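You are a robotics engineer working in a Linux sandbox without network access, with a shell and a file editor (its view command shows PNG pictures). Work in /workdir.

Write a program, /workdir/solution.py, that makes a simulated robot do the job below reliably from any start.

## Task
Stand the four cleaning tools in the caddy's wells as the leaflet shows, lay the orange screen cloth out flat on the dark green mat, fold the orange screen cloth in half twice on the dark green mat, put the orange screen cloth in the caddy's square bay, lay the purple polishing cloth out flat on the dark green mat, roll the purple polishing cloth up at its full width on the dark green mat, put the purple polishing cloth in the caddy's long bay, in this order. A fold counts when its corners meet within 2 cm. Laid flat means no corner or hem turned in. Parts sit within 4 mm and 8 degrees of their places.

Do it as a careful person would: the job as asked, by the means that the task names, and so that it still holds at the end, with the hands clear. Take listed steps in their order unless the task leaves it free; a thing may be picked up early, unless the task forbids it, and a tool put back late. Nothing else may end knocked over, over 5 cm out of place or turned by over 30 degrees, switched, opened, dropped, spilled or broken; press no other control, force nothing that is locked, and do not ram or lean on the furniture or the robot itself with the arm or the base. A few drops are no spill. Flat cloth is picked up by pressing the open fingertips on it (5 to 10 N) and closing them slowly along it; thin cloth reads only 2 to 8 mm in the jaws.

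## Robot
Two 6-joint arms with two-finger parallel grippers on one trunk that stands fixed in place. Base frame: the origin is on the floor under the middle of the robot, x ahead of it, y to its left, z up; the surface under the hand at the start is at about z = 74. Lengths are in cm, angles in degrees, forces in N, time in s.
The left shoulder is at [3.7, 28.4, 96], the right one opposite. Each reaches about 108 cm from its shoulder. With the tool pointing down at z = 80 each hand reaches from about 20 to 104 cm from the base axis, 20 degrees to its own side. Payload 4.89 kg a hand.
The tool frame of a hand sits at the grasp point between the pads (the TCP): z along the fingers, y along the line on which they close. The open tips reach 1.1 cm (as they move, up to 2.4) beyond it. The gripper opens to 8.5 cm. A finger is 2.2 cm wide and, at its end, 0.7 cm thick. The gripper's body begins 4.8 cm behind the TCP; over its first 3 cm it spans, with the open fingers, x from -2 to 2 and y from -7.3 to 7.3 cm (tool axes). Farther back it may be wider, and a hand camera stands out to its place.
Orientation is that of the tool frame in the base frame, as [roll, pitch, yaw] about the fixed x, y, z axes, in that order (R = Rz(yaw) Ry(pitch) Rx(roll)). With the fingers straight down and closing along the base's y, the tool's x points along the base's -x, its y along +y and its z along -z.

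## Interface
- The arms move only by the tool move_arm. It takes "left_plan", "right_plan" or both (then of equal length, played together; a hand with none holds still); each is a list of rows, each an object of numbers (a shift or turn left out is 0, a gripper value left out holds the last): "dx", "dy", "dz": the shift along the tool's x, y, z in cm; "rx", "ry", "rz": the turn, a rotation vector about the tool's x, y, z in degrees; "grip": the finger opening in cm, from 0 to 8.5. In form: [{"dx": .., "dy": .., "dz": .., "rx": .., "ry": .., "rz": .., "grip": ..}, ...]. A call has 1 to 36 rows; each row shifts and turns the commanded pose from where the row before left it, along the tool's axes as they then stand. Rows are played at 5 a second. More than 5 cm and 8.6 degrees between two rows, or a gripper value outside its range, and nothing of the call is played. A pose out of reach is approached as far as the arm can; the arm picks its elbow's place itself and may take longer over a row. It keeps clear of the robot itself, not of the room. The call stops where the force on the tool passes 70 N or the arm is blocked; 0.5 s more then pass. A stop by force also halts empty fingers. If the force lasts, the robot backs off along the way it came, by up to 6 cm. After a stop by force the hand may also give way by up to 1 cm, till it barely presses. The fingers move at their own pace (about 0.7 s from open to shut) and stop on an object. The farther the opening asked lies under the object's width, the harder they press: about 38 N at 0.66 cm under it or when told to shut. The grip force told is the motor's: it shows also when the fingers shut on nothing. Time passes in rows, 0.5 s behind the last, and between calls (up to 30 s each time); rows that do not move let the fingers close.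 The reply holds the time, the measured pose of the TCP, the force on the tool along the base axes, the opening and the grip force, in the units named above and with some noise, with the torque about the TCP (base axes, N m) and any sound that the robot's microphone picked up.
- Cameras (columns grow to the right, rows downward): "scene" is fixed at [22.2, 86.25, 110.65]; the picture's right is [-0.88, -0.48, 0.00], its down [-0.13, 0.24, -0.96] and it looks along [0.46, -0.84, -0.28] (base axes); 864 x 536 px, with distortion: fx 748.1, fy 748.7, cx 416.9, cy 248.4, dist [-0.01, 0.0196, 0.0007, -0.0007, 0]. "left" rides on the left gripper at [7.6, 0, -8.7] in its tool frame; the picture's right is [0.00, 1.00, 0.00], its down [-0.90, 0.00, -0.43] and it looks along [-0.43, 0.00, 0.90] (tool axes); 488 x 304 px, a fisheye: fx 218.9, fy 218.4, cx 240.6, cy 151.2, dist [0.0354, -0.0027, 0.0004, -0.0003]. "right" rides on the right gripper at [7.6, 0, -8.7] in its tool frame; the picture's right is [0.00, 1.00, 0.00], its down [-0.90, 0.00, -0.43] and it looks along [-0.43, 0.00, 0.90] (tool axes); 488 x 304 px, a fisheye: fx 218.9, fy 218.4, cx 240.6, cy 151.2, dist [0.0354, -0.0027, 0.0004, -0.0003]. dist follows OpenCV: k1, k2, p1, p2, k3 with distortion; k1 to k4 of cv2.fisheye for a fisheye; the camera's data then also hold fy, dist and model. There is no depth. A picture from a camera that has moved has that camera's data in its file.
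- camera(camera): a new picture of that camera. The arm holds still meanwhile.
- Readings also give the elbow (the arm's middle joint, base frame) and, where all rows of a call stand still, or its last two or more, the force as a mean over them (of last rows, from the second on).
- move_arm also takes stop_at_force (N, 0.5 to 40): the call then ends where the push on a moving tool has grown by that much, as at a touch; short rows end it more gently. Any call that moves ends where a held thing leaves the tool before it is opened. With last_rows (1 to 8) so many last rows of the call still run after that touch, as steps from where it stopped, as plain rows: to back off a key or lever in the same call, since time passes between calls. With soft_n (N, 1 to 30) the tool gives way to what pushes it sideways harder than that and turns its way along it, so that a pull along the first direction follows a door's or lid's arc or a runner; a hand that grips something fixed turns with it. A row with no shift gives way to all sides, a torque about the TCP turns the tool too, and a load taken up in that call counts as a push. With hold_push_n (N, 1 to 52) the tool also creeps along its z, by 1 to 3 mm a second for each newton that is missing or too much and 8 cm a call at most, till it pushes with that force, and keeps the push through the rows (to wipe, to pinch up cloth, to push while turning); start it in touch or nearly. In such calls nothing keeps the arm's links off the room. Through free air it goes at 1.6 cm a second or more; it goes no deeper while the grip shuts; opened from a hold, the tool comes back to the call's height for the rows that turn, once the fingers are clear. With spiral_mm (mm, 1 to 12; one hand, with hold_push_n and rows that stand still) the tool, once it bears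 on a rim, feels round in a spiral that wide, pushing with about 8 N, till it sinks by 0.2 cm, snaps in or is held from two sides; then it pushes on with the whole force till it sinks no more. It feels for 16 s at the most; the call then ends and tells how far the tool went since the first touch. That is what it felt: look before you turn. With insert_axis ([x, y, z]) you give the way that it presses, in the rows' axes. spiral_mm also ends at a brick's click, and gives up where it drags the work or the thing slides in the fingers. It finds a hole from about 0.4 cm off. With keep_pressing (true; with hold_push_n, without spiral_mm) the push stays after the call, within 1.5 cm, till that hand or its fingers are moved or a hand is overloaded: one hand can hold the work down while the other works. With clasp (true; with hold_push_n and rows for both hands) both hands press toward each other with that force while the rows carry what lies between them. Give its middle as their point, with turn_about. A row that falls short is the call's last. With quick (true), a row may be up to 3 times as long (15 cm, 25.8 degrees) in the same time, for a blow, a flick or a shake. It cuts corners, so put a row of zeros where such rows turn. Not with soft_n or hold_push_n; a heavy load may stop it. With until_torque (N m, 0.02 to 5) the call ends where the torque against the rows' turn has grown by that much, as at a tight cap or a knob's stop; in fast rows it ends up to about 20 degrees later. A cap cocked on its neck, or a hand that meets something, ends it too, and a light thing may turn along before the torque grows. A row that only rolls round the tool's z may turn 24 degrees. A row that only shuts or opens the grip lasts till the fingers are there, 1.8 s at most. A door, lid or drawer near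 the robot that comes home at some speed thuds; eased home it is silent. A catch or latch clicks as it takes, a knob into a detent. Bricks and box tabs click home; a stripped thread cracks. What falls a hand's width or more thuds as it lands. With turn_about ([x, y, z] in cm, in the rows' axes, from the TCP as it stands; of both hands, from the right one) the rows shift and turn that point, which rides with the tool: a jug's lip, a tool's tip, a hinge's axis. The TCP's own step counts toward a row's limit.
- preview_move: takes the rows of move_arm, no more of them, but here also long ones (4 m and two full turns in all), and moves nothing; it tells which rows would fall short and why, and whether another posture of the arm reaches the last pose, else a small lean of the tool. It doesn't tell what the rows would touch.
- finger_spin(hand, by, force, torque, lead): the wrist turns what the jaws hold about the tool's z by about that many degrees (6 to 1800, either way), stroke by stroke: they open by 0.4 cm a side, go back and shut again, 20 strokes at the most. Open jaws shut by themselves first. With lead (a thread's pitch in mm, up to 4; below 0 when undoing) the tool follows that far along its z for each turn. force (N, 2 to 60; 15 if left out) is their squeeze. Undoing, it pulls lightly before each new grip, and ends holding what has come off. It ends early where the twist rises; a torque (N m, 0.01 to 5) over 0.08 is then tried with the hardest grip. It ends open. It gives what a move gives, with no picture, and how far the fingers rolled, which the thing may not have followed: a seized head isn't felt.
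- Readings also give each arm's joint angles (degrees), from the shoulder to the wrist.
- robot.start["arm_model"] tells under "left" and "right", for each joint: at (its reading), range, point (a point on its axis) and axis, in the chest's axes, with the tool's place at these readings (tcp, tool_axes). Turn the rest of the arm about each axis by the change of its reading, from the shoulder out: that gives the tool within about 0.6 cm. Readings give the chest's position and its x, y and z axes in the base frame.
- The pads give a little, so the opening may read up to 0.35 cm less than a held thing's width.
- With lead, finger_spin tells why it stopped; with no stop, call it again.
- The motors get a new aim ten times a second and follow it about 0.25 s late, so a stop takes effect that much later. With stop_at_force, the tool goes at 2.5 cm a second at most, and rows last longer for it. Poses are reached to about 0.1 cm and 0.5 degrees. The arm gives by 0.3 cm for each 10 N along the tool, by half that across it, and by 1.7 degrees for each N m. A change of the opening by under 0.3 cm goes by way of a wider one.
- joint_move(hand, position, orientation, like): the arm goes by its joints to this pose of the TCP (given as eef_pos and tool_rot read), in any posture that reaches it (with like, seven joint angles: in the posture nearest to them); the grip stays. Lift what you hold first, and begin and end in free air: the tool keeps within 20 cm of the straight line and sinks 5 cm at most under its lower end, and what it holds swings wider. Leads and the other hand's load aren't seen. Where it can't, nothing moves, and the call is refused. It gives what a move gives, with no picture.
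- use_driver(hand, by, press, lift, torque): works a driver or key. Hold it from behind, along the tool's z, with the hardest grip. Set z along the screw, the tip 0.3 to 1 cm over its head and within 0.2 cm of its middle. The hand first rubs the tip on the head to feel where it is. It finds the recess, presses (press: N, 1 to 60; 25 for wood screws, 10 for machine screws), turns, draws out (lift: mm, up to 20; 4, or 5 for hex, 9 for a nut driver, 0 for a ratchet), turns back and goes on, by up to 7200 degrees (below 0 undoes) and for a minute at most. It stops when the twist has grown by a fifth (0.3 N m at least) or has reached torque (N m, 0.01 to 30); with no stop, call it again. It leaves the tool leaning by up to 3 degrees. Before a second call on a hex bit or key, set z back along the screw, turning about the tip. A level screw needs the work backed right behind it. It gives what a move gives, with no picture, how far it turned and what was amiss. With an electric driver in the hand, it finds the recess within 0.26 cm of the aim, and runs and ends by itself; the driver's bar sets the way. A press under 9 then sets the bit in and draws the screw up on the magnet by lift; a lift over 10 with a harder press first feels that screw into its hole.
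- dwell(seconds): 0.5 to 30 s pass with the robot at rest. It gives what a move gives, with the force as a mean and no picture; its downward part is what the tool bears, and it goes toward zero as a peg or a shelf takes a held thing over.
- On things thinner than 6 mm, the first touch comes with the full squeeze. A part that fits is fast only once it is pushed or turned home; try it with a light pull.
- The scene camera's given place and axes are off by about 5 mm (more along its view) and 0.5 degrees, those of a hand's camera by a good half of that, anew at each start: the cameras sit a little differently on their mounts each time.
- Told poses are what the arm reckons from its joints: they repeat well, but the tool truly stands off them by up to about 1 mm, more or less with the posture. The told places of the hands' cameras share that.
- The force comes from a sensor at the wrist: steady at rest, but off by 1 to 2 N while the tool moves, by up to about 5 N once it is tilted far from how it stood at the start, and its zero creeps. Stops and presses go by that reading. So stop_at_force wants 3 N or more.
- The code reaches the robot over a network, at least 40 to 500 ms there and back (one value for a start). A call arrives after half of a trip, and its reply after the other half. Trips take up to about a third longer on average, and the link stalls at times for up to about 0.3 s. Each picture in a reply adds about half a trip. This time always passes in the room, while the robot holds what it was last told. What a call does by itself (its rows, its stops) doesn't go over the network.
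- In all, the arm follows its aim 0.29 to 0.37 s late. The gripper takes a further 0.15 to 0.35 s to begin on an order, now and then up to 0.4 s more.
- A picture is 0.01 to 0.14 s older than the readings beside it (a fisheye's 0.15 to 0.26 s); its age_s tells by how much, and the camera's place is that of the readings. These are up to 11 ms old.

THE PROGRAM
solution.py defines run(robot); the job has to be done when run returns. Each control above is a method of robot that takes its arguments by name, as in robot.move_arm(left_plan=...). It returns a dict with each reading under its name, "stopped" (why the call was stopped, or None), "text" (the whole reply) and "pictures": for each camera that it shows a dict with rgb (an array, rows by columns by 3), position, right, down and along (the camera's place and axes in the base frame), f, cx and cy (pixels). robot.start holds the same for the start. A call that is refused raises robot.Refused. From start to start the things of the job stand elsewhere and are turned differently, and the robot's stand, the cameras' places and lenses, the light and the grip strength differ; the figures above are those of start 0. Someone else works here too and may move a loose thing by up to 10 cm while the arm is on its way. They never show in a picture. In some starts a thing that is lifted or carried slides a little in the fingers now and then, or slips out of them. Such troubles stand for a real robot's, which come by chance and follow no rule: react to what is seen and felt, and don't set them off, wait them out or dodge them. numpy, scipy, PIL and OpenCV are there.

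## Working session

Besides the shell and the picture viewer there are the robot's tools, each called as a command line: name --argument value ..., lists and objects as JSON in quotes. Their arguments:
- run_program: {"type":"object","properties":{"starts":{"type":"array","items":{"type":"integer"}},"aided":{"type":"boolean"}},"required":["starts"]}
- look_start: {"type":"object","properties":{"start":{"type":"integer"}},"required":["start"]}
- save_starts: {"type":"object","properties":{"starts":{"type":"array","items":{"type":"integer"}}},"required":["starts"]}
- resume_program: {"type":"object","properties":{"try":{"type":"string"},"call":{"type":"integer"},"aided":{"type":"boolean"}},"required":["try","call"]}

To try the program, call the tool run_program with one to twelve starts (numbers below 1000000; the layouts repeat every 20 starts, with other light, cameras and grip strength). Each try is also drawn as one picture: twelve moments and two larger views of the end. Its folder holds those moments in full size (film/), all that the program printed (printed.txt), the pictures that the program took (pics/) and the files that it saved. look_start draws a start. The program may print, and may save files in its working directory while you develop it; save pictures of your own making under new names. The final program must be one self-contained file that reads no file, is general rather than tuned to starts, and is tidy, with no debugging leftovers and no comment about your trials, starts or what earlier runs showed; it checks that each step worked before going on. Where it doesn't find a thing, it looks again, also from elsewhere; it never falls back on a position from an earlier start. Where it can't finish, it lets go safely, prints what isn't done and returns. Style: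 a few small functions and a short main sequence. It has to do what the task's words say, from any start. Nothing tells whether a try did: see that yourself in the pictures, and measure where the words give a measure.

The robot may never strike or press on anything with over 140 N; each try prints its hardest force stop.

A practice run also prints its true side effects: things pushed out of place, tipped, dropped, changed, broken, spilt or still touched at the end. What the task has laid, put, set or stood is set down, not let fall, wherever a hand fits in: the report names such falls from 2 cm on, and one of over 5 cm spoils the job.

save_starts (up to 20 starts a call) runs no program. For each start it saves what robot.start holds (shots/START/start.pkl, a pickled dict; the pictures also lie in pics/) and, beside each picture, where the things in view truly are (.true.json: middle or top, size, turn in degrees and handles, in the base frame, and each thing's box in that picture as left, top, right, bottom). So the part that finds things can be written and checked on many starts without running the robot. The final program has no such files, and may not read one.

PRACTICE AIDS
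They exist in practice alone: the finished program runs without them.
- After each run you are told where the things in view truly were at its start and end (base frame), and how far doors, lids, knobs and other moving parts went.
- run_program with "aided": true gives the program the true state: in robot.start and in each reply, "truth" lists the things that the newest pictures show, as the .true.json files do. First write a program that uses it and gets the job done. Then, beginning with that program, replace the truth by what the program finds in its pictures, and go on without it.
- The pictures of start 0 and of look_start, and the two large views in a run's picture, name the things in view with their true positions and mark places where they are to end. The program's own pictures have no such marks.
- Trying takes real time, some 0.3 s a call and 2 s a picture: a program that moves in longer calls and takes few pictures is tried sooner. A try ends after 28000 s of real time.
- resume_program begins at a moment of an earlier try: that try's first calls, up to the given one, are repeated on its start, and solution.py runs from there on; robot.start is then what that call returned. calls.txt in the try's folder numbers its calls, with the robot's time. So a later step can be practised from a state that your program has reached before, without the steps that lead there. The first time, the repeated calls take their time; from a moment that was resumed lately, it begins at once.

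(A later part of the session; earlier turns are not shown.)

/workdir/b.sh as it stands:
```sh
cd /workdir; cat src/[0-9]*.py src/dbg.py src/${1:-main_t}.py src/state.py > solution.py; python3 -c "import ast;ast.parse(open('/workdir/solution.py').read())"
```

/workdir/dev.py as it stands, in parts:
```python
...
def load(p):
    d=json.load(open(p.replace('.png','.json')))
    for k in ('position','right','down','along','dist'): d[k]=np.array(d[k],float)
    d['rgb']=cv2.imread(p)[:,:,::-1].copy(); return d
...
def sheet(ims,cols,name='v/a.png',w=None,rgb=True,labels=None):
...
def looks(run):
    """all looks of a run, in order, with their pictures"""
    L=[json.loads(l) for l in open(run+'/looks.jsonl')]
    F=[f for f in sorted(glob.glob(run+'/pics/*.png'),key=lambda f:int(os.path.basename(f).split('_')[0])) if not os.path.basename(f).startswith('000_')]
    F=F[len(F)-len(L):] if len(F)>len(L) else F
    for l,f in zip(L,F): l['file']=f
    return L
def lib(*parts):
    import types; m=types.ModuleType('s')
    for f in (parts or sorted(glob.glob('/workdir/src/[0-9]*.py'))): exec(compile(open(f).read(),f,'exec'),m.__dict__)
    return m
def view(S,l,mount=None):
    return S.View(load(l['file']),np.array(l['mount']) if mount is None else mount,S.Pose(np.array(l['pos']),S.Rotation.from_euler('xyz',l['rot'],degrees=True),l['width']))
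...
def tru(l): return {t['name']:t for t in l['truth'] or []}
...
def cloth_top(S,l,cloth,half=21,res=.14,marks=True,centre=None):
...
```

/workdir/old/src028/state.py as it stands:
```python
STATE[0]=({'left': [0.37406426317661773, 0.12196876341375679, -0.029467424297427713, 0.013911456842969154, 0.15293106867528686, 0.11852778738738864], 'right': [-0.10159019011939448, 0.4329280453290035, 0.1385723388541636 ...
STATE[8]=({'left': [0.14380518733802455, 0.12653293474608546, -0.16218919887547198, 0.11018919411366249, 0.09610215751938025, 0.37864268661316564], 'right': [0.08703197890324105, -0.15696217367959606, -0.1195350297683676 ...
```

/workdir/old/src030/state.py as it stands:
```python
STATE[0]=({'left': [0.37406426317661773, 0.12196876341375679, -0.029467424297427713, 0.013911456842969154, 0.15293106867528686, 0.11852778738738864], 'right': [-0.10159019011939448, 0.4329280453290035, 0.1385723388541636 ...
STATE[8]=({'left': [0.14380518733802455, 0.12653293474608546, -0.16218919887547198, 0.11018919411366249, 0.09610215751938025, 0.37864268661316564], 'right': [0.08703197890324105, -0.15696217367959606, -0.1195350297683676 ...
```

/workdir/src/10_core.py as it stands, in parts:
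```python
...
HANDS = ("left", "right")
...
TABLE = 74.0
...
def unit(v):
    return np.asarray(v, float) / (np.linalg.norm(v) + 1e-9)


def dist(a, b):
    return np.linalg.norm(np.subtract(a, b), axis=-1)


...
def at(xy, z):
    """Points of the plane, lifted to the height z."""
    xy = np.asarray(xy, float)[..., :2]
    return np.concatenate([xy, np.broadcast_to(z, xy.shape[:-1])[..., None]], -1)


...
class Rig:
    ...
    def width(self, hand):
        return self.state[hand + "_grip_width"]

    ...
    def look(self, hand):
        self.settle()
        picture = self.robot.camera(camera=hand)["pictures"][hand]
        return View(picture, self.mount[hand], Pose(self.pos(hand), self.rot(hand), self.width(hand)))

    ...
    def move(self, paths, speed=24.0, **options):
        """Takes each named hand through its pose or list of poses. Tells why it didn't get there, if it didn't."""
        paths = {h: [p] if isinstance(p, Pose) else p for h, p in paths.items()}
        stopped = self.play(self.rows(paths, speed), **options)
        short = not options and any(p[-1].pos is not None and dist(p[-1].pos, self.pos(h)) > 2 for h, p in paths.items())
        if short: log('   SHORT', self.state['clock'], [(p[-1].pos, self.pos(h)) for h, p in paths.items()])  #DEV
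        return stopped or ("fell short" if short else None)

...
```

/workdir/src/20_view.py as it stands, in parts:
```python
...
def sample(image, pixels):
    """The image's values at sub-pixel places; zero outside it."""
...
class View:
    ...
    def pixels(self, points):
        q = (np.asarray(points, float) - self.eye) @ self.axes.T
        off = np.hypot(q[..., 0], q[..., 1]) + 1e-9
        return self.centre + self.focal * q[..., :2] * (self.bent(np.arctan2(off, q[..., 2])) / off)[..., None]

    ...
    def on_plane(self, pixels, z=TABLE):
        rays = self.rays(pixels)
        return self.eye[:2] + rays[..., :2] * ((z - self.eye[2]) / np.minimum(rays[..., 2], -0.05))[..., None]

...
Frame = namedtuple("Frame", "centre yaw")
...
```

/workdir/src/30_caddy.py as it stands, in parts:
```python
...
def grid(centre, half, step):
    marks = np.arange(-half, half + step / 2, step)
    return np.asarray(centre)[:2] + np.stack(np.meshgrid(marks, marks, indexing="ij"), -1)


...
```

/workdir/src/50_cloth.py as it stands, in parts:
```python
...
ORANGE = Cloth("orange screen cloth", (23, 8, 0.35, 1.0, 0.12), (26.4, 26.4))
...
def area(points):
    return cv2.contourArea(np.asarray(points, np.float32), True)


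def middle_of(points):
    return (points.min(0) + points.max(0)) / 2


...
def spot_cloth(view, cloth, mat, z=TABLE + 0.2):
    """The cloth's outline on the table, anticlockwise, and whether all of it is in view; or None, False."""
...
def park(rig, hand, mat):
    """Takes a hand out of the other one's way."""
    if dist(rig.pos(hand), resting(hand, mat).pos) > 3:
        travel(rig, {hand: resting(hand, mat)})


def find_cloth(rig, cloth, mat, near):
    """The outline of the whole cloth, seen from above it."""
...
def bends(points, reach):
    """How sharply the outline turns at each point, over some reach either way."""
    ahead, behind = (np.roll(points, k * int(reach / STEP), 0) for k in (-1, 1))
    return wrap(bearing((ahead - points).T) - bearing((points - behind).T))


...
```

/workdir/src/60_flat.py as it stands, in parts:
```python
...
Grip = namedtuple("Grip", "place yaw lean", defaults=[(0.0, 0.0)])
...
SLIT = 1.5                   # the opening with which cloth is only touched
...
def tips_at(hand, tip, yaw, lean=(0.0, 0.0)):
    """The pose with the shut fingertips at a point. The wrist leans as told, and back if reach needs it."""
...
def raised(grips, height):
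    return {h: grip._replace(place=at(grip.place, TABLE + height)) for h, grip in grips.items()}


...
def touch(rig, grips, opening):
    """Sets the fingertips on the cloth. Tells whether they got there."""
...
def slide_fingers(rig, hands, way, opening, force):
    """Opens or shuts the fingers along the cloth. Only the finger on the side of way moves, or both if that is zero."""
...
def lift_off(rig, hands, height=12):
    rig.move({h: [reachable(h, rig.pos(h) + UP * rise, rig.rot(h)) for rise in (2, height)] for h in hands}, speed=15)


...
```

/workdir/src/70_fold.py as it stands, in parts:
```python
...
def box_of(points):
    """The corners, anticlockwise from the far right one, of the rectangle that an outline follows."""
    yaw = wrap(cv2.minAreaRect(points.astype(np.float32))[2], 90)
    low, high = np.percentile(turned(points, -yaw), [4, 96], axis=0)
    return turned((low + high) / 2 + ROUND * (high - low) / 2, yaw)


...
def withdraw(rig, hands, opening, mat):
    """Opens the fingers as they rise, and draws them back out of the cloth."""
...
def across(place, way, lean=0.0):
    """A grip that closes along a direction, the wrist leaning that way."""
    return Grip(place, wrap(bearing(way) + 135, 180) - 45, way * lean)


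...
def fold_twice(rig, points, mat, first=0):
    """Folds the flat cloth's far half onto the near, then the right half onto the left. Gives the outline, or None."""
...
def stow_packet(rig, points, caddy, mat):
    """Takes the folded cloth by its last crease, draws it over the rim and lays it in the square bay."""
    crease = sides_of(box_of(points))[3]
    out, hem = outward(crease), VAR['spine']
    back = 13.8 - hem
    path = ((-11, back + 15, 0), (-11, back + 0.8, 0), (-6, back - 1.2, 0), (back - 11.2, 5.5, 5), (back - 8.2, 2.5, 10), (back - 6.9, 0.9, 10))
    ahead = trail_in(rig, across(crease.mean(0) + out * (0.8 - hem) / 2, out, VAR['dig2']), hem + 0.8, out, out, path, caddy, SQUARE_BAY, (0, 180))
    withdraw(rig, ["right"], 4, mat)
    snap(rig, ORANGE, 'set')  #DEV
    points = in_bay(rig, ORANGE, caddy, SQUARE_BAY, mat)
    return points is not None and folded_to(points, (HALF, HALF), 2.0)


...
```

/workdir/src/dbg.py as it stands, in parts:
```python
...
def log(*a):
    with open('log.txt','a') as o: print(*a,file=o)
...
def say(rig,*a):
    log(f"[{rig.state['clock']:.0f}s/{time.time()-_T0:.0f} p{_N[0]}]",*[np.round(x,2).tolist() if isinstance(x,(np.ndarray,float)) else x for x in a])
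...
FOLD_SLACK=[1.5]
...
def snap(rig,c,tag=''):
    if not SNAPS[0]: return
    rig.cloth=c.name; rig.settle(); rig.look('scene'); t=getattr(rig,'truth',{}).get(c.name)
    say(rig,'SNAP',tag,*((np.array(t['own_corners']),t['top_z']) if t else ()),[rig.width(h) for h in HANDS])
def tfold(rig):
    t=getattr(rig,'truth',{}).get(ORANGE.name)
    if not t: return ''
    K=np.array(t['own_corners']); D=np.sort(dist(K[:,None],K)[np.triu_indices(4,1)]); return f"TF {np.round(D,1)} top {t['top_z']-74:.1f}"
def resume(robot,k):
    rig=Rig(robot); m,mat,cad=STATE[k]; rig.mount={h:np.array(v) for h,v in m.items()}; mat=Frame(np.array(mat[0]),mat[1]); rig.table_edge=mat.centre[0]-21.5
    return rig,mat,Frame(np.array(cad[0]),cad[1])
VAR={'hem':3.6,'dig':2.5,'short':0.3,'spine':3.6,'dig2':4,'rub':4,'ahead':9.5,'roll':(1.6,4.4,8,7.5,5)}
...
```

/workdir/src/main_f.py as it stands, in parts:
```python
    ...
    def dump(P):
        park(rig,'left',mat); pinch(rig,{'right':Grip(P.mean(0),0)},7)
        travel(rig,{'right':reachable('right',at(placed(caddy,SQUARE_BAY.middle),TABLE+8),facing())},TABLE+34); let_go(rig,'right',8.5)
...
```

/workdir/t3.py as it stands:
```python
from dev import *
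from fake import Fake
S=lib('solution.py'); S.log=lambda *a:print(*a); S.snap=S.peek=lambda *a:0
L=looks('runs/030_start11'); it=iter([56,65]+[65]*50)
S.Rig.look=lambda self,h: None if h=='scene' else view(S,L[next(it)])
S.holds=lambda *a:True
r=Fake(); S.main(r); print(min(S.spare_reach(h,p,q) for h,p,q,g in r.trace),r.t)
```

View /workdir/v/a.png

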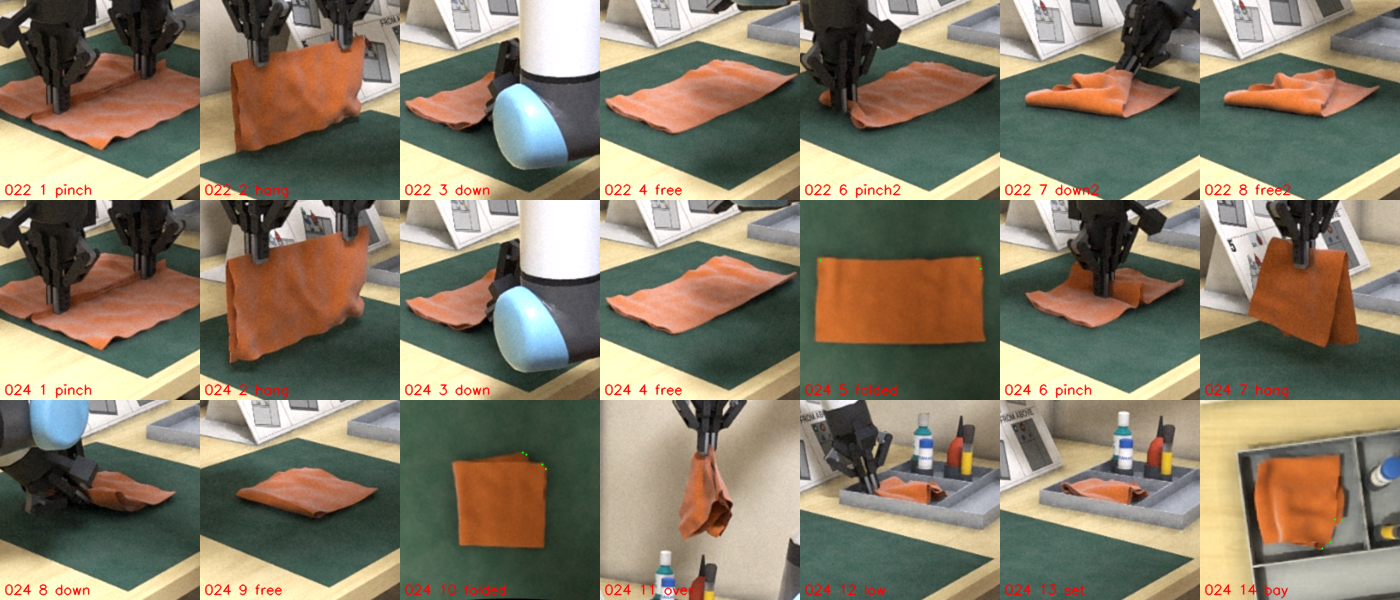

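```bash
cd /workdir; python3 - <<'E'
s=open('src/70_fold.py').read()
s=s.replace('''FOLDS = ''','''def pat(rig, hand, place, out, floor=TABLE):
    """Brushes a standing hem outwards, just over the cloth, and presses it down at a place."""
    def pose(back, height):
        return tips_at(hand, at(place - out * back, floor + height), across(place, out).yaw)._replace(grip=SLIT)

    if not rig.move({hand: [pose(4, 12), pose(4, 4)]}) and not rig.move({hand: [pose(4, 1.1), pose(0, 0.9)]}, speed=5):
        rig.move({hand: pose(0, -0.3)}, speed=2, stop_at_force=5)
    lift_off(rig, [hand])


FOLDS = ''')
s=s.replace('''    back = 13.8 - hem
    path = ((-11, back + 15, 0), (-11, back + 0.8, 0), (-6, back - 1.2, 0), (back - 11.2, 5.5, 5), (back - 8.2, 2.5, 10), (back - 6.9, 0.9, 10))
''','''    path = ((-11, 27, 0), (-11, 13, 0), (-5, 11.5, 0), (1.5, 7, 0), (4.3, 3.5, 0), (5.4, 1.0, 0))
''').replace('withdraw(rig, ["right"], 4, mat)','withdraw(rig, ["right"], 3, mat)')
open('src/70_fold.py','w').write(s)
E
cat > src/main_r.py <<'E'
def main(robot):
    rig,mat,caddy=resume(robot,11); FOLD_SLACK[0]=9; rig.cloth=ORANGE.name
    P=spot_cloth(rig.look('left'),ORANGE,mat)[0]
    VAR.update(hem=3.2,dig=2.5,short=0.5)
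    P=fold_twice(rig,P,mat,1); B=box_of(P); out=unit(B[2]-B[3])
    pat(rig,'left',B[2]+unit(B[1]-B[2])*4.5-out*1.0,out); snap(rig,ORANGE,'pat')
    pat(rig,'left',B[2]+unit(B[1]-B[2])*1.1-out*1.0,out); snap(rig,ORANGE,'pat')
    P=find_cloth(rig,ORANGE,mat,middle_of(P)); say(rig,'ACT','patted',tfold(rig))
    park(rig,'left',mat)
    say(rig,'STOWED',stow_packet(rig,P,caddy,mat),tfold(rig))
E
sh b.sh main_r; python3 t3.py | tail -3
```

```text
[72s/0 p0] ACT bay [40.2, 44.47] 
[72s/0 p0] STOWED False 
2.169801218144798 71.99999999999999
```

resume_program --try "030_start11" --call 226 --aided true

```text
start 11: the program ran to its end; ended at 515 s after 59 calls; force stops 0; side effects: none; picture: runs/033_start11/film.png
truly, at the start (base frame, cm): cleaning caddy middle [78.9, -41.0, 75.7], turned -127.0 degrees; swab tube middle [76.4, -4.2, 78.2], turned -86.0 degrees; screen cleaner bottle middle [85.9, -13.7, 80.2], turned -130.0 degrees; keyboard brush middle [69.8, -14.8, 80.0], turned -68.0 degrees; air blower middle [85.3, 8.1, 80.3], turned 76.0 degrees; orange screen cloth middle [68.4, 44.4, 76.4], its own corners [[70.6, 43.8, 74.1], [66.9, 36.2, 74.1], [64.7, 37.5, 74.8], [61.9, 53.6, 74.2]], 19% lying open; dark green mat top [74.8, 7.0, 74.0], turned -90.0 degrees; caddy's square bay top [76.3, -33.9, 74.4], turned -127.0 degrees; purple polishing cloth middle [91.3, 37.1, 76.0], its own corners [[88.4, 34.1, 74.1], [92.3, 27.8, 74.9], [99.1, 33.6, 74.1], [89.4, 36.1, 78.0]], 22% lying open; caddy's long bay top [73.6, -48.1, 74.4], turned -127.0 degrees
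truly, at the end (base frame, cm): cleaning caddy middle [78.8, -40.9, 75.7], turned -126.0 degrees; swab tube middle [87.0, -39.1, 78.6], turned -85.0 degrees; screen cleaner bottle middle [94.7, -40.1, 80.6], turned -131.0 degrees; keyboard brush middle [81.9, -45.8, 80.4], turned -68.0 degrees; air blower middle [89.4, -46.3, 80.7], turned 26.0 degrees; orange screen cloth middle [75.5, -35.0, 75.2], its own corners [[75.0, -26.7, 74.5], [75.9, -27.0, 74.6], [75.1, -25.7, 74.5], [75.1, -25.7, 75.5]], 25% lying open; dark green mat top [74.8, 7.0, 74.0], turned -90.0 degrees; caddy's square bay top [76.2, -33.7, 74.4], turned -126.0 degrees; purple polishing cloth middle [91.3, 37.1, 76.0], its own corners [[88.4, 34.1, 74.1], [92.3, 27.8, 74.9], [99.1, 33.6, 74.1], [89.4, 36.1, 78.0]], 22% lying open; caddy's long bay top [73.6, -48.0, 74.4], turned -126.0 degrees; leaflet middle [112.2, -15.0, 87.3], turned -90.0 degrees
```

```bash
cd /workdir; grep -v PEEK runs/033_start11/log.txt | cut -c1-150; python3 al.py 033 250 6 'S.*|A.*|Ppinch'
```

```text
[437s/15 p1] pinched [0.92] [0.17]
[438s/18 p2] SNAP pinch [[60.0, 15.9, 74.1], [59.9, 15.6, 74.4], [61.7, -7.5, 77.7], [60.6, -9.7, 74.1]] 77.7 [0.92, 8.48]
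[445s/35 p4] SNAP low [[60.0, 15.9, 74.1], [59.9, 15.7, 74.2], [60.3, 16.1, 75.5], [61.9, 11.7, 77.5]] 77.5 [0.89, 8.48]
[450s/42 p6] SNAP set [[60.0, 16.4, 74.1], [60.0, 16.2, 74.3], [60.0, 16.5, 74.8], [59.9, 15.1, 76.8]] 76.8 [2.97, 8.48]
[453s/45 p7] ACT folded [13.95, 14.03] [0.44, 0.79, 0.76, 0.57] TF [0.3 0.6 0.7 2.4 2.7 3. ] top 2.8
[462s/56 p8] SNAP pat [[60.0, 16.4, 74.1], [59.9, 16.2, 74.2], [59.5, 17.3, 74.1], [59.2, 17.3, 75.5]] 75.9 [1.49, 8.48]
[470s/67 p9] SNAP pat [[60.0, 16.4, 74.1], [59.9, 16.2, 74.2], [59.4, 17.3, 74.1], [59.1, 17.3, 75.0]] 75.9 [1.49, 8.48]
[474s/69 p10] ACT patted TF [0.2 0.9 1.1 1.2 1.6 1.6] top 1.9
[487s/96 p10] pinched [0.43] [0.34]
[488s/102 p11] SNAP clamp [[60.0, 16.0, 74.1], [59.9, 15.9, 74.2], [59.3, 17.0, 74.1], [59.1, 17.0, 74.9]] 76.6 [8.51, 0.43]
[492s/120 p13] SNAP up [[62.3, 11.4, 89.8], [62.1, 11.8, 90.1], [61.3, 12.8, 89.5], [61.1, 14.3, 90.2]] 103.1 [8.51, 0.4]
[502s/147 p14] SNAP over [[78.3, -23.7, 76.5], [78.3, -23.5, 76.6], [77.9, -22.6, 75.7], [78.3, -22.1, 76.2]] 88.0 [8.51, 0.4]
[506s/162 p15] SNAP low [[75.0, -26.7, 74.5], [75.9, -27.0, 74.6], [75.1, -25.7, 74.5], [75.1, -25.8, 75.5]] 77.6 [8.51, 0.4]
[511s/171 p17] SNAP set [[75.0, -26.7, 74.5], [75.9, -27.0, 74.6], [75.1, -25.7, 74.5], [75.1, -25.7, 75.5]] 77.7 [8.51, 3.0]
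[515s/174 p18] ACT bay [8.68, 7.59] TF [1.  1.  1.  1.4 1.5 1.8] top 3.7
[515s/174 p18] STOWED True TF [1.  1.  1.  1.4 1.5 1.8] top 3.7
```

View /workdir/v/a.png

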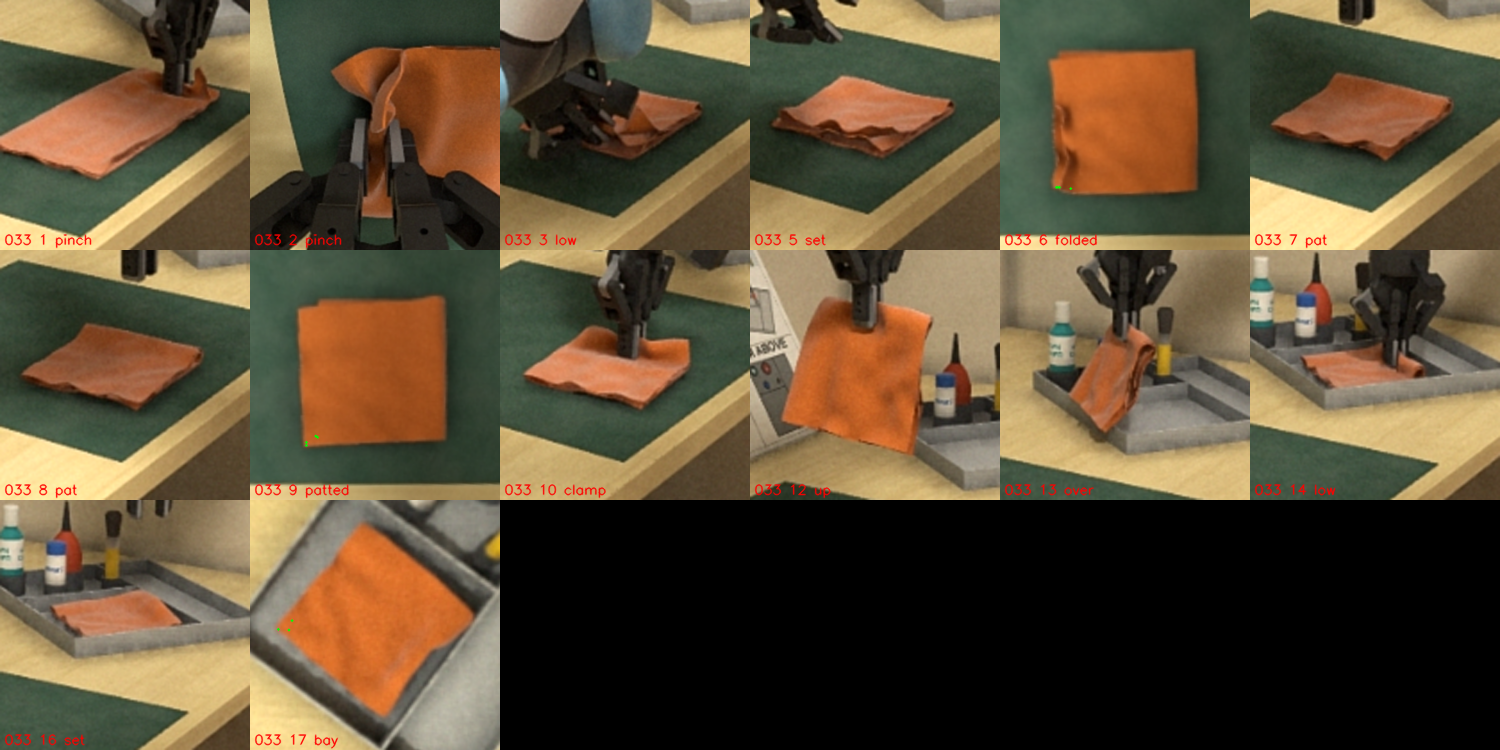

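```bash
cd /workdir; cat ds.py; ls v; cat > ds2.py <<'E'
from dev import *
S=lib(); D=[]
for run in sorted(glob.glob('runs/0[0-3]*_start*')):
    if not os.path.exists(run+'/looks.jsonl') or int(run[5:8])<7: continue
    for l in looks(run):
        if l['hand']=='scene' or not l.get('truth') or not l.get('pos') or 'file' not in l: continue
        if not any(b in ('find_cloth','trail','look_cloth') for b in l['by']): continue
        v=view(S,l)
        for c in (S.ORANGE,S.PURPLE):
            t=tru(l).get(c.name)
            if not t or S.dist(t['centre'][:2],v.eye[:2])>18 or t['top_z']>84: continue
            P,whole=S.spot_cloth(v,c,S.Frame(np.array([55.,5]),0))
            if P is None or S.dist(P.mean(0),t['centre'][:2])>8: continue
            D.append(dict(run=run[5:],l={k:x for k,x in l.items()},cloth=c.name[0],P=P,K=np.array(t['own_corners']),open=t['lies_open'],top=t['top_z'],share=S.area(P)/np.prod(c.size),tail='trail' in l['by']))
pickle.dump(D,open('v/ds2.pkl','wb')); print(len(D),sum(d['share']<.5 for d in D),sum(d['tail'] for d in D))
E
time python3 ds2.py
```

```text
from dev import *
import sys
S=lib(); D=pickle.load(open('v/ds.pkl','rb')) if os.path.exists('v/ds.pkl') else []
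have={d['run'] for d in D}
for run in sorted(glob.glob('runs/0*')):
    if run in have or not os.path.exists(run+'/looks.jsonl') or run<'runs/007': continue
    for l in looks(run):
        if l['hand']=='scene' or not l.get('truth') or 'file' not in l or not ({'find_cloth','held_outline'}&set(l['by'])): continue
        cs=[c for c in (S.ORANGE,S.PURPLE) if l.get('cloth',c.name)==c.name]
        v=view(S,l)
        for c in cs:
            t=tru(l).get(c.name)
            if not t: continue
            P,whole=S.spot_cloth(v,c,S.Frame(np.array([55.,5]),0))
            if P is None or S.dist(S.middle_of(P),t['centre'][:2])>8 or S.dist(S.middle_of(P),v.eye[:2])>25 or not(whole or 'held_outline' in l['by']): continue
            m=S.middle_of(P); G=S.grid(m,25,.25)
            D.append(dict(run=run,n=l['n'],c=c.name[0],P=P,K=np.array(t['own_corners']),open=t.get('lies_open'),top=t['top_z']-74,held='held_outline' in l['by'],m=m,im=np.clip(S.sample(v.rgb,v.pixels(S.at(G,74.2))),0,255).astype(np.uint8)))
pickle.dump(D,open('v/ds.pkl','wb')); print(len(D),np.histogram([d['open'] for d in D],np.arange(0,1.11,.1))[0])
60_old.py
M.pkl
a.png
b.png
c.png
ds.pkl
sc0.png
sc12.png
sc18.png
sc6.png
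941 448 55
real	0m45.296s
user	0m44.848s
sys	0m1.435s
```

```bash
cd /workdir; cat > tip.py <<'E'
from dev import *
from scipy import ndimage
from scipy.optimize import minimize
S=lib(); D=pickle.load(open('v/ds2.pkl','rb')); seen=set(); E=[]
for d in D:
    key=(d['cloth'],tuple(np.round(d['K'][:,:2]/1.5).ravel()))
    if d['share']>.5 or d['share']<.12 or key in seen: continue
    seen.add(key); P=d['P']; v=view(S,d['l'])
    b1,b2,b3,b5=(S.bends(P,r) for r in (0.75,1.5,3,5))
    idx=np.flatnonzero((b2==ndimage.maximum_filter1d(b2,11,mode='wrap'))&(b2>30))
    lv=np.log(v.val+.02); gr=np.hypot(*np.gradient(ndimage.gaussian_filter(lv,.8)))
    F=[];Y=[]
    for i in idx:
        p=P[i]; inw=S.unit(P[(i+10)%len(P)]+P[i-10]-2*p); G=(p+inw*3+S.grid((0,0),1.2,.3)).reshape(-1,2)
        g=S.sample(lv,v.pixels(S.at(G,74.2)))
        r=S.dist(p,P.mean(0))/S.dist(P,P.mean(0)).max()
        F.append([min(b1[i],80)/30,min(b2[i],85)/30,abs(b3[i]-90)/30,abs(b5[i]-90)/30,r,max(b2[i]-95,0)/30,g.std()*10])
        dk=np.sort(S.dist(v.on_plane(v.pixels(d['K']),74.2),p)); Y.append(dk[0]<1.8 and dk[1]>6)
    E.append((np.array(F),np.array(Y),d,idx))
print(len(E),np.mean([e[1].any() for e in E]))
def ev(w,sel=lambda d:True): return np.mean([e[1][np.argmax(e[0]@w)] for e in E if sel(e[2])])
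def fit(m):
    m=np.array(m)
    def loss(w): return -sum(np.log(np.exp(F@(w*m))[Y].sum()/np.exp(F@(w*m)).sum()) for F,Y,_,_ in E if Y.any())+.1*w@w
    return minimize(loss,np.zeros(7)).x*m
for w in [np.eye(7)[4],fit([1]*7),fit([1]*6+[0]),fit([1,0,1,0,1,0,0]),fit([0,1,1,0,1,0,0]),fit([1,0,1,0,1,0,1])]:
    print(w,[round(ev(w,s),2) for s in (lambda d:True,lambda d:d['cloth']=='o' and d['share']<.3,lambda d:d['cloth']=='p' and d['share']<.33,lambda d:d['tail'])])
w=fit([1,0,1,0,1,0,0]); ims=[]
for F,Y,d,idx in E:
    if d['run'][:3] in('028','030','031') and d['share']<.33 and d['cloth']=='p' and not d['tail']:
        c=S.middle_of(d['P']); im=cloth_top(S,d['l'],S.PURPLE,half=15,res=.15,marks=False,centre=c); p=d['P'][idx[np.argmax(F@w)]]
        cv2.circle(im,tuple(np.round(((c+15-p)/.15)[::-1]).astype(int).tolist()),6,(255,0,0)); ims.append(im)
sheet(ims[:21],7,w=200)
E
python3 tip.py
```

```text
310 0.7903225806451613
[0. 0. 0. 0. 1. 0. 0.] [np.float64(0.42), np.float64(0.21), np.float64(0.31), np.float64(0.33)]
[ 0.14  2.03 -0.47  0.09  2.5  -0.46 -0.1 ] [np.float64(0.47), np.float64(0.23), np.float64(0.39), np.float64(0.33)]
[ 0.16  1.99 -0.5   0.06  2.37 -0.47  0.  ] [np.float64(0.47), np.float64(0.23), np.float64(0.39), np.float64(0.33)]
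[ 1.26  0.   -0.97  0.    3.15  0.    0.  ] [np.float64(0.47), np.float64(0.24), np.float64(0.41), np.float64(0.35)]
[ 0.    2.02 -0.56  0.    2.2   0.    0.  ] [np.float64(0.48), np.float64(0.23), np.float64(0.43), np.float64(0.33)]
[ 1.27  0.   -0.95  0.    3.21  0.   -0.04] [np.float64(0.47), np.float64(0.24), np.float64(0.41), np.float64(0.35)]
```

View /workdir/v/a.png

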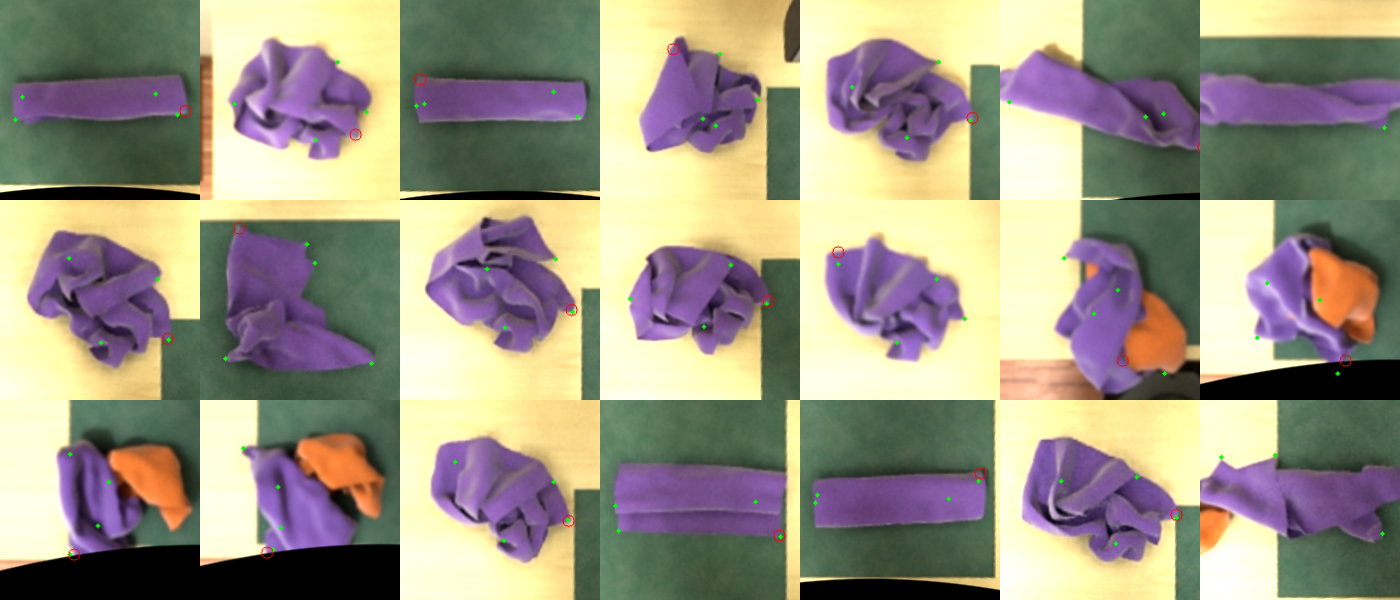

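```bash
cd /workdir; cat > tl.py <<'E'
from dev import *
S=lib(); D=pickle.load(open('v/ds2.pkl','rb')); ims=[];lab=[]
for i,d in enumerate(D):
    if not d['tail']: continue
    P=d['P']; L=np.ptp(P[:,1]); c=S.ORANGE if d['cloth']=='o' else S.PURPLE
    if L<(25 if c is S.ORANGE else 28): continue
    for e in (d,D[i+1]):
        ims.append(cloth_top(S,e['l'],c,half=21,res=.2,marks=False,centre=S.middle_of(e['P']))); lab.append(f"{e['run'][9:]} {L:.0f} {e['share']:.2f}")
sheet(ims,10,w=150,labels=lab)
E
python3 tl.py
```

```text
(no output)
```

View /workdir/v/a.png

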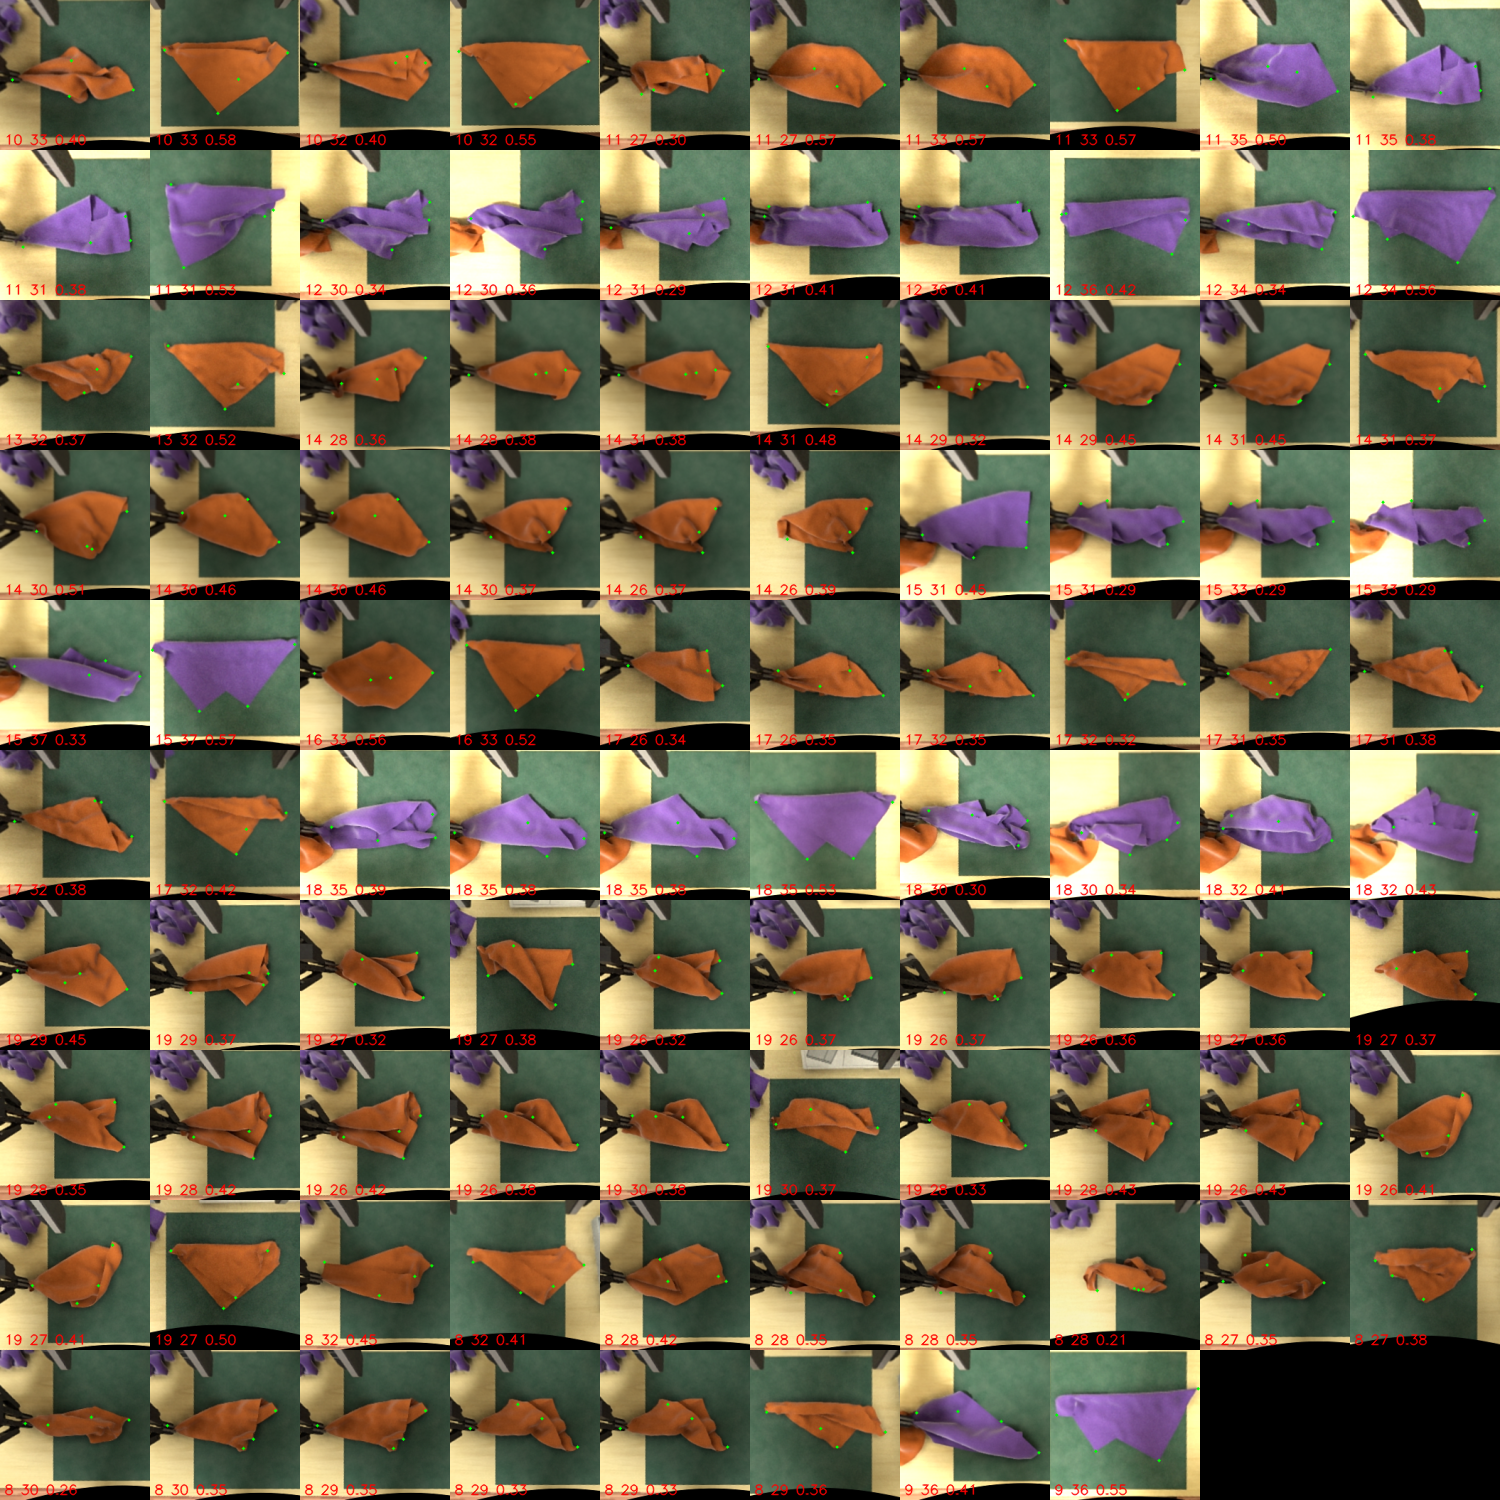

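```bash
cd /workdir; cat > src/main_q.py <<'E'
def main(robot):
    rig,mat,caddy=resume(robot,11); rig.cloth=ORANGE.name
    P=spot_cloth(rig.look('left'),ORANGE,mat)[0]; B=box_of(P)
    for op,f,dx,yaw in ((1.8,7,2.6,0),(2.4,7,3.2,35),(3.0,3,2.6,90),(2.4,7,3.4,90),(2.4,3,2.6,0),(3.0,7,3,-35),(3.0,7,3,0)):
        g={'left':Grip(B[2]+[dx,-3.2],yaw),'right':Grip(B[3]+[dx+.6,3.8],yaw)}
        touch(rig,g,op)
        if slide_fingers(rig,g,(0,0),0,f): slide_fingers(rig,g,(0,0),0,f)
        w=[rig.width(h) for h in HANDS]
        for _ in range(2):
            if not rig.move({h:tips_at(h,*x) for h,x in raised(g,4.5).items()},8): break
        snap(rig,ORANGE,f'{op}/{f}/{yaw}'); say(rig,w)
        rig.move({h:tips_at(h,*x) for h,x in raised(g,.5).items()},8)
        if slide_fingers(rig,g,(0,0),op+.3,4): slide_fingers(rig,g,(0,0),op+.3,4)
        lift_off(rig,g,3)
E
sh b.sh main_q
```

```text
(no output)
```

resume_program --try "030_start11" --call 226 --aided true

```text
start 11: the program ran to its end; ended at 606 s after 65 calls; force stops 0; side effects: none; picture: runs/034_start11/film.png
truly, at the start (base frame, cm): cleaning caddy middle [78.9, -41.0, 75.7], turned -127.0 degrees; swab tube middle [76.4, -4.2, 78.2], turned -86.0 degrees; screen cleaner bottle middle [85.9, -13.7, 80.2], turned -130.0 degrees; keyboard brush middle [69.8, -14.8, 80.0], turned -68.0 degrees; air blower middle [85.3, 8.1, 80.3], turned 76.0 degrees; orange screen cloth middle [68.4, 44.4, 76.4], its own corners [[70.6, 43.8, 74.1], [66.9, 36.2, 74.1], [64.7, 37.5, 74.8], [61.9, 53.6, 74.2]], 19% lying open; dark green mat top [74.8, 7.0, 74.0], turned -90.0 degrees; caddy's square bay top [76.3, -33.9, 74.4], turned -127.0 degrees; purple polishing cloth middle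 [91.3, 37.1, 76.0], its own corners [[88.4, 34.1, 74.1], [92.3, 27.8, 74.9], [99.1, 33.6, 74.1], [89.4, 36.1, 78.0]], 22% lying open; caddy's long bay top [73.6, -48.1, 74.4], turned -127.0 degrees
truly, at the end (base frame, cm): cleaning caddy middle [78.8, -40.9, 75.7], turned -126.0 degrees; swab tube middle [87.0, -39.1, 78.6], turned -85.0 degrees; screen cleaner bottle middle [94.7, -40.1, 80.6], turned -131.0 degrees; keyboard brush middle [81.9, -45.8, 80.4], turned -68.0 degrees; air blower middle [89.5, -46.3, 80.7], turned 26.0 degrees; orange screen cloth middle [65.0, 3.3, 74.5], its own corners [[59.0, 16.2, 74.2], [59.3, 16.8, 74.9], [60.7, -8.5, 74.3], [59.3, -10.1, 74.7]], 46% lying open; dark green mat top [74.8, 7.0, 74.0], turned -90.0 degrees; caddy's square bay top [76.2, -33.7, 74.4], turned -126.0 degrees; purple polishing cloth middle [91.3, 37.1, 76.0], its own corners [[88.4, 34.1, 74.1], [92.3, 27.8, 74.9], [99.1, 33.6, 74.1], [89.4, 36.1, 78.0]], 22% lying open; caddy's long bay top [73.6, -48.0, 74.4], turned -126.0 degrees
```

```bash
cd /workdir; grep -v PEEK runs/034_start11/log.txt | cut -c1-150; H=95 python3 al.py 034 300 4 'S.*'
```

```text
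[441s/40 p2] SNAP 1.8/7/0 [[60.2, 16.0, 74.2], [60.0, 15.5, 74.5], [59.4, -10.0, 74.9], [59.3, -10.1, 74.3]] 75.4 [0.0, 0.0]
[441s/40 p2] [0.0, 0.0]
[468s/122 p3] SNAP 2.4/7/35 [[60.2, 16.1, 74.2], [61.8, 15.2, 74.6], [61.2, -9.2, 80.3], [59.2, -9.9, 74.6]] 80.3 [0.03, 0.17]
[468s/122 p3] [0.03, 0.17]
[487s/177 p4] SNAP 3.0/3/90 [[59.5, 16.3, 74.1], [61.5, 16.1, 77.3], [61.1, -10.0, 77.9], [59.4, -9.9, 74.5]] 79.7 [0.2, 0.2]
[487s/177 p4] [0.2, 0.2]
[508s/246 p5] SNAP 2.4/7/90 [[59.3, 16.3, 74.2], [61.2, 15.6, 76.2], [61.9, -9.7, 77.4], [59.4, -9.9, 74.6]] 79.7 [0.2, 0.82]
[508s/246 p5] [0.2, 0.89]
[542s/363 p6] SNAP 2.4/3/0 [[59.3, 16.3, 74.2], [59.6, 15.2, 75.5], [60.3, -8.8, 74.3], [59.1, -10.0, 74.7]] 78.9 [0.07, 0.0]
[542s/363 p6] [0.07, 0.0]
[571s/458 p7] SNAP 3.0/7/-35 [[58.9, 15.9, 74.1], [58.7, 16.0, 74.9], [61.2, -8.9, 74.7], [59.6, -9.9, 74.6]] 75.5 [0.0, 0.0]
[571s/458 p7] [0.0, 0.0]
[598s/546 p8] SNAP 3.0/7/0 [[59.2, 16.1, 74.2], [59.5, 15.1, 78.4], [60.6, -7.1, 76.9], [59.3, -10.0, 74.6]] 79.5 [0.23, 0.4]
[598s/546 p8] [0.23, 0.43]
```

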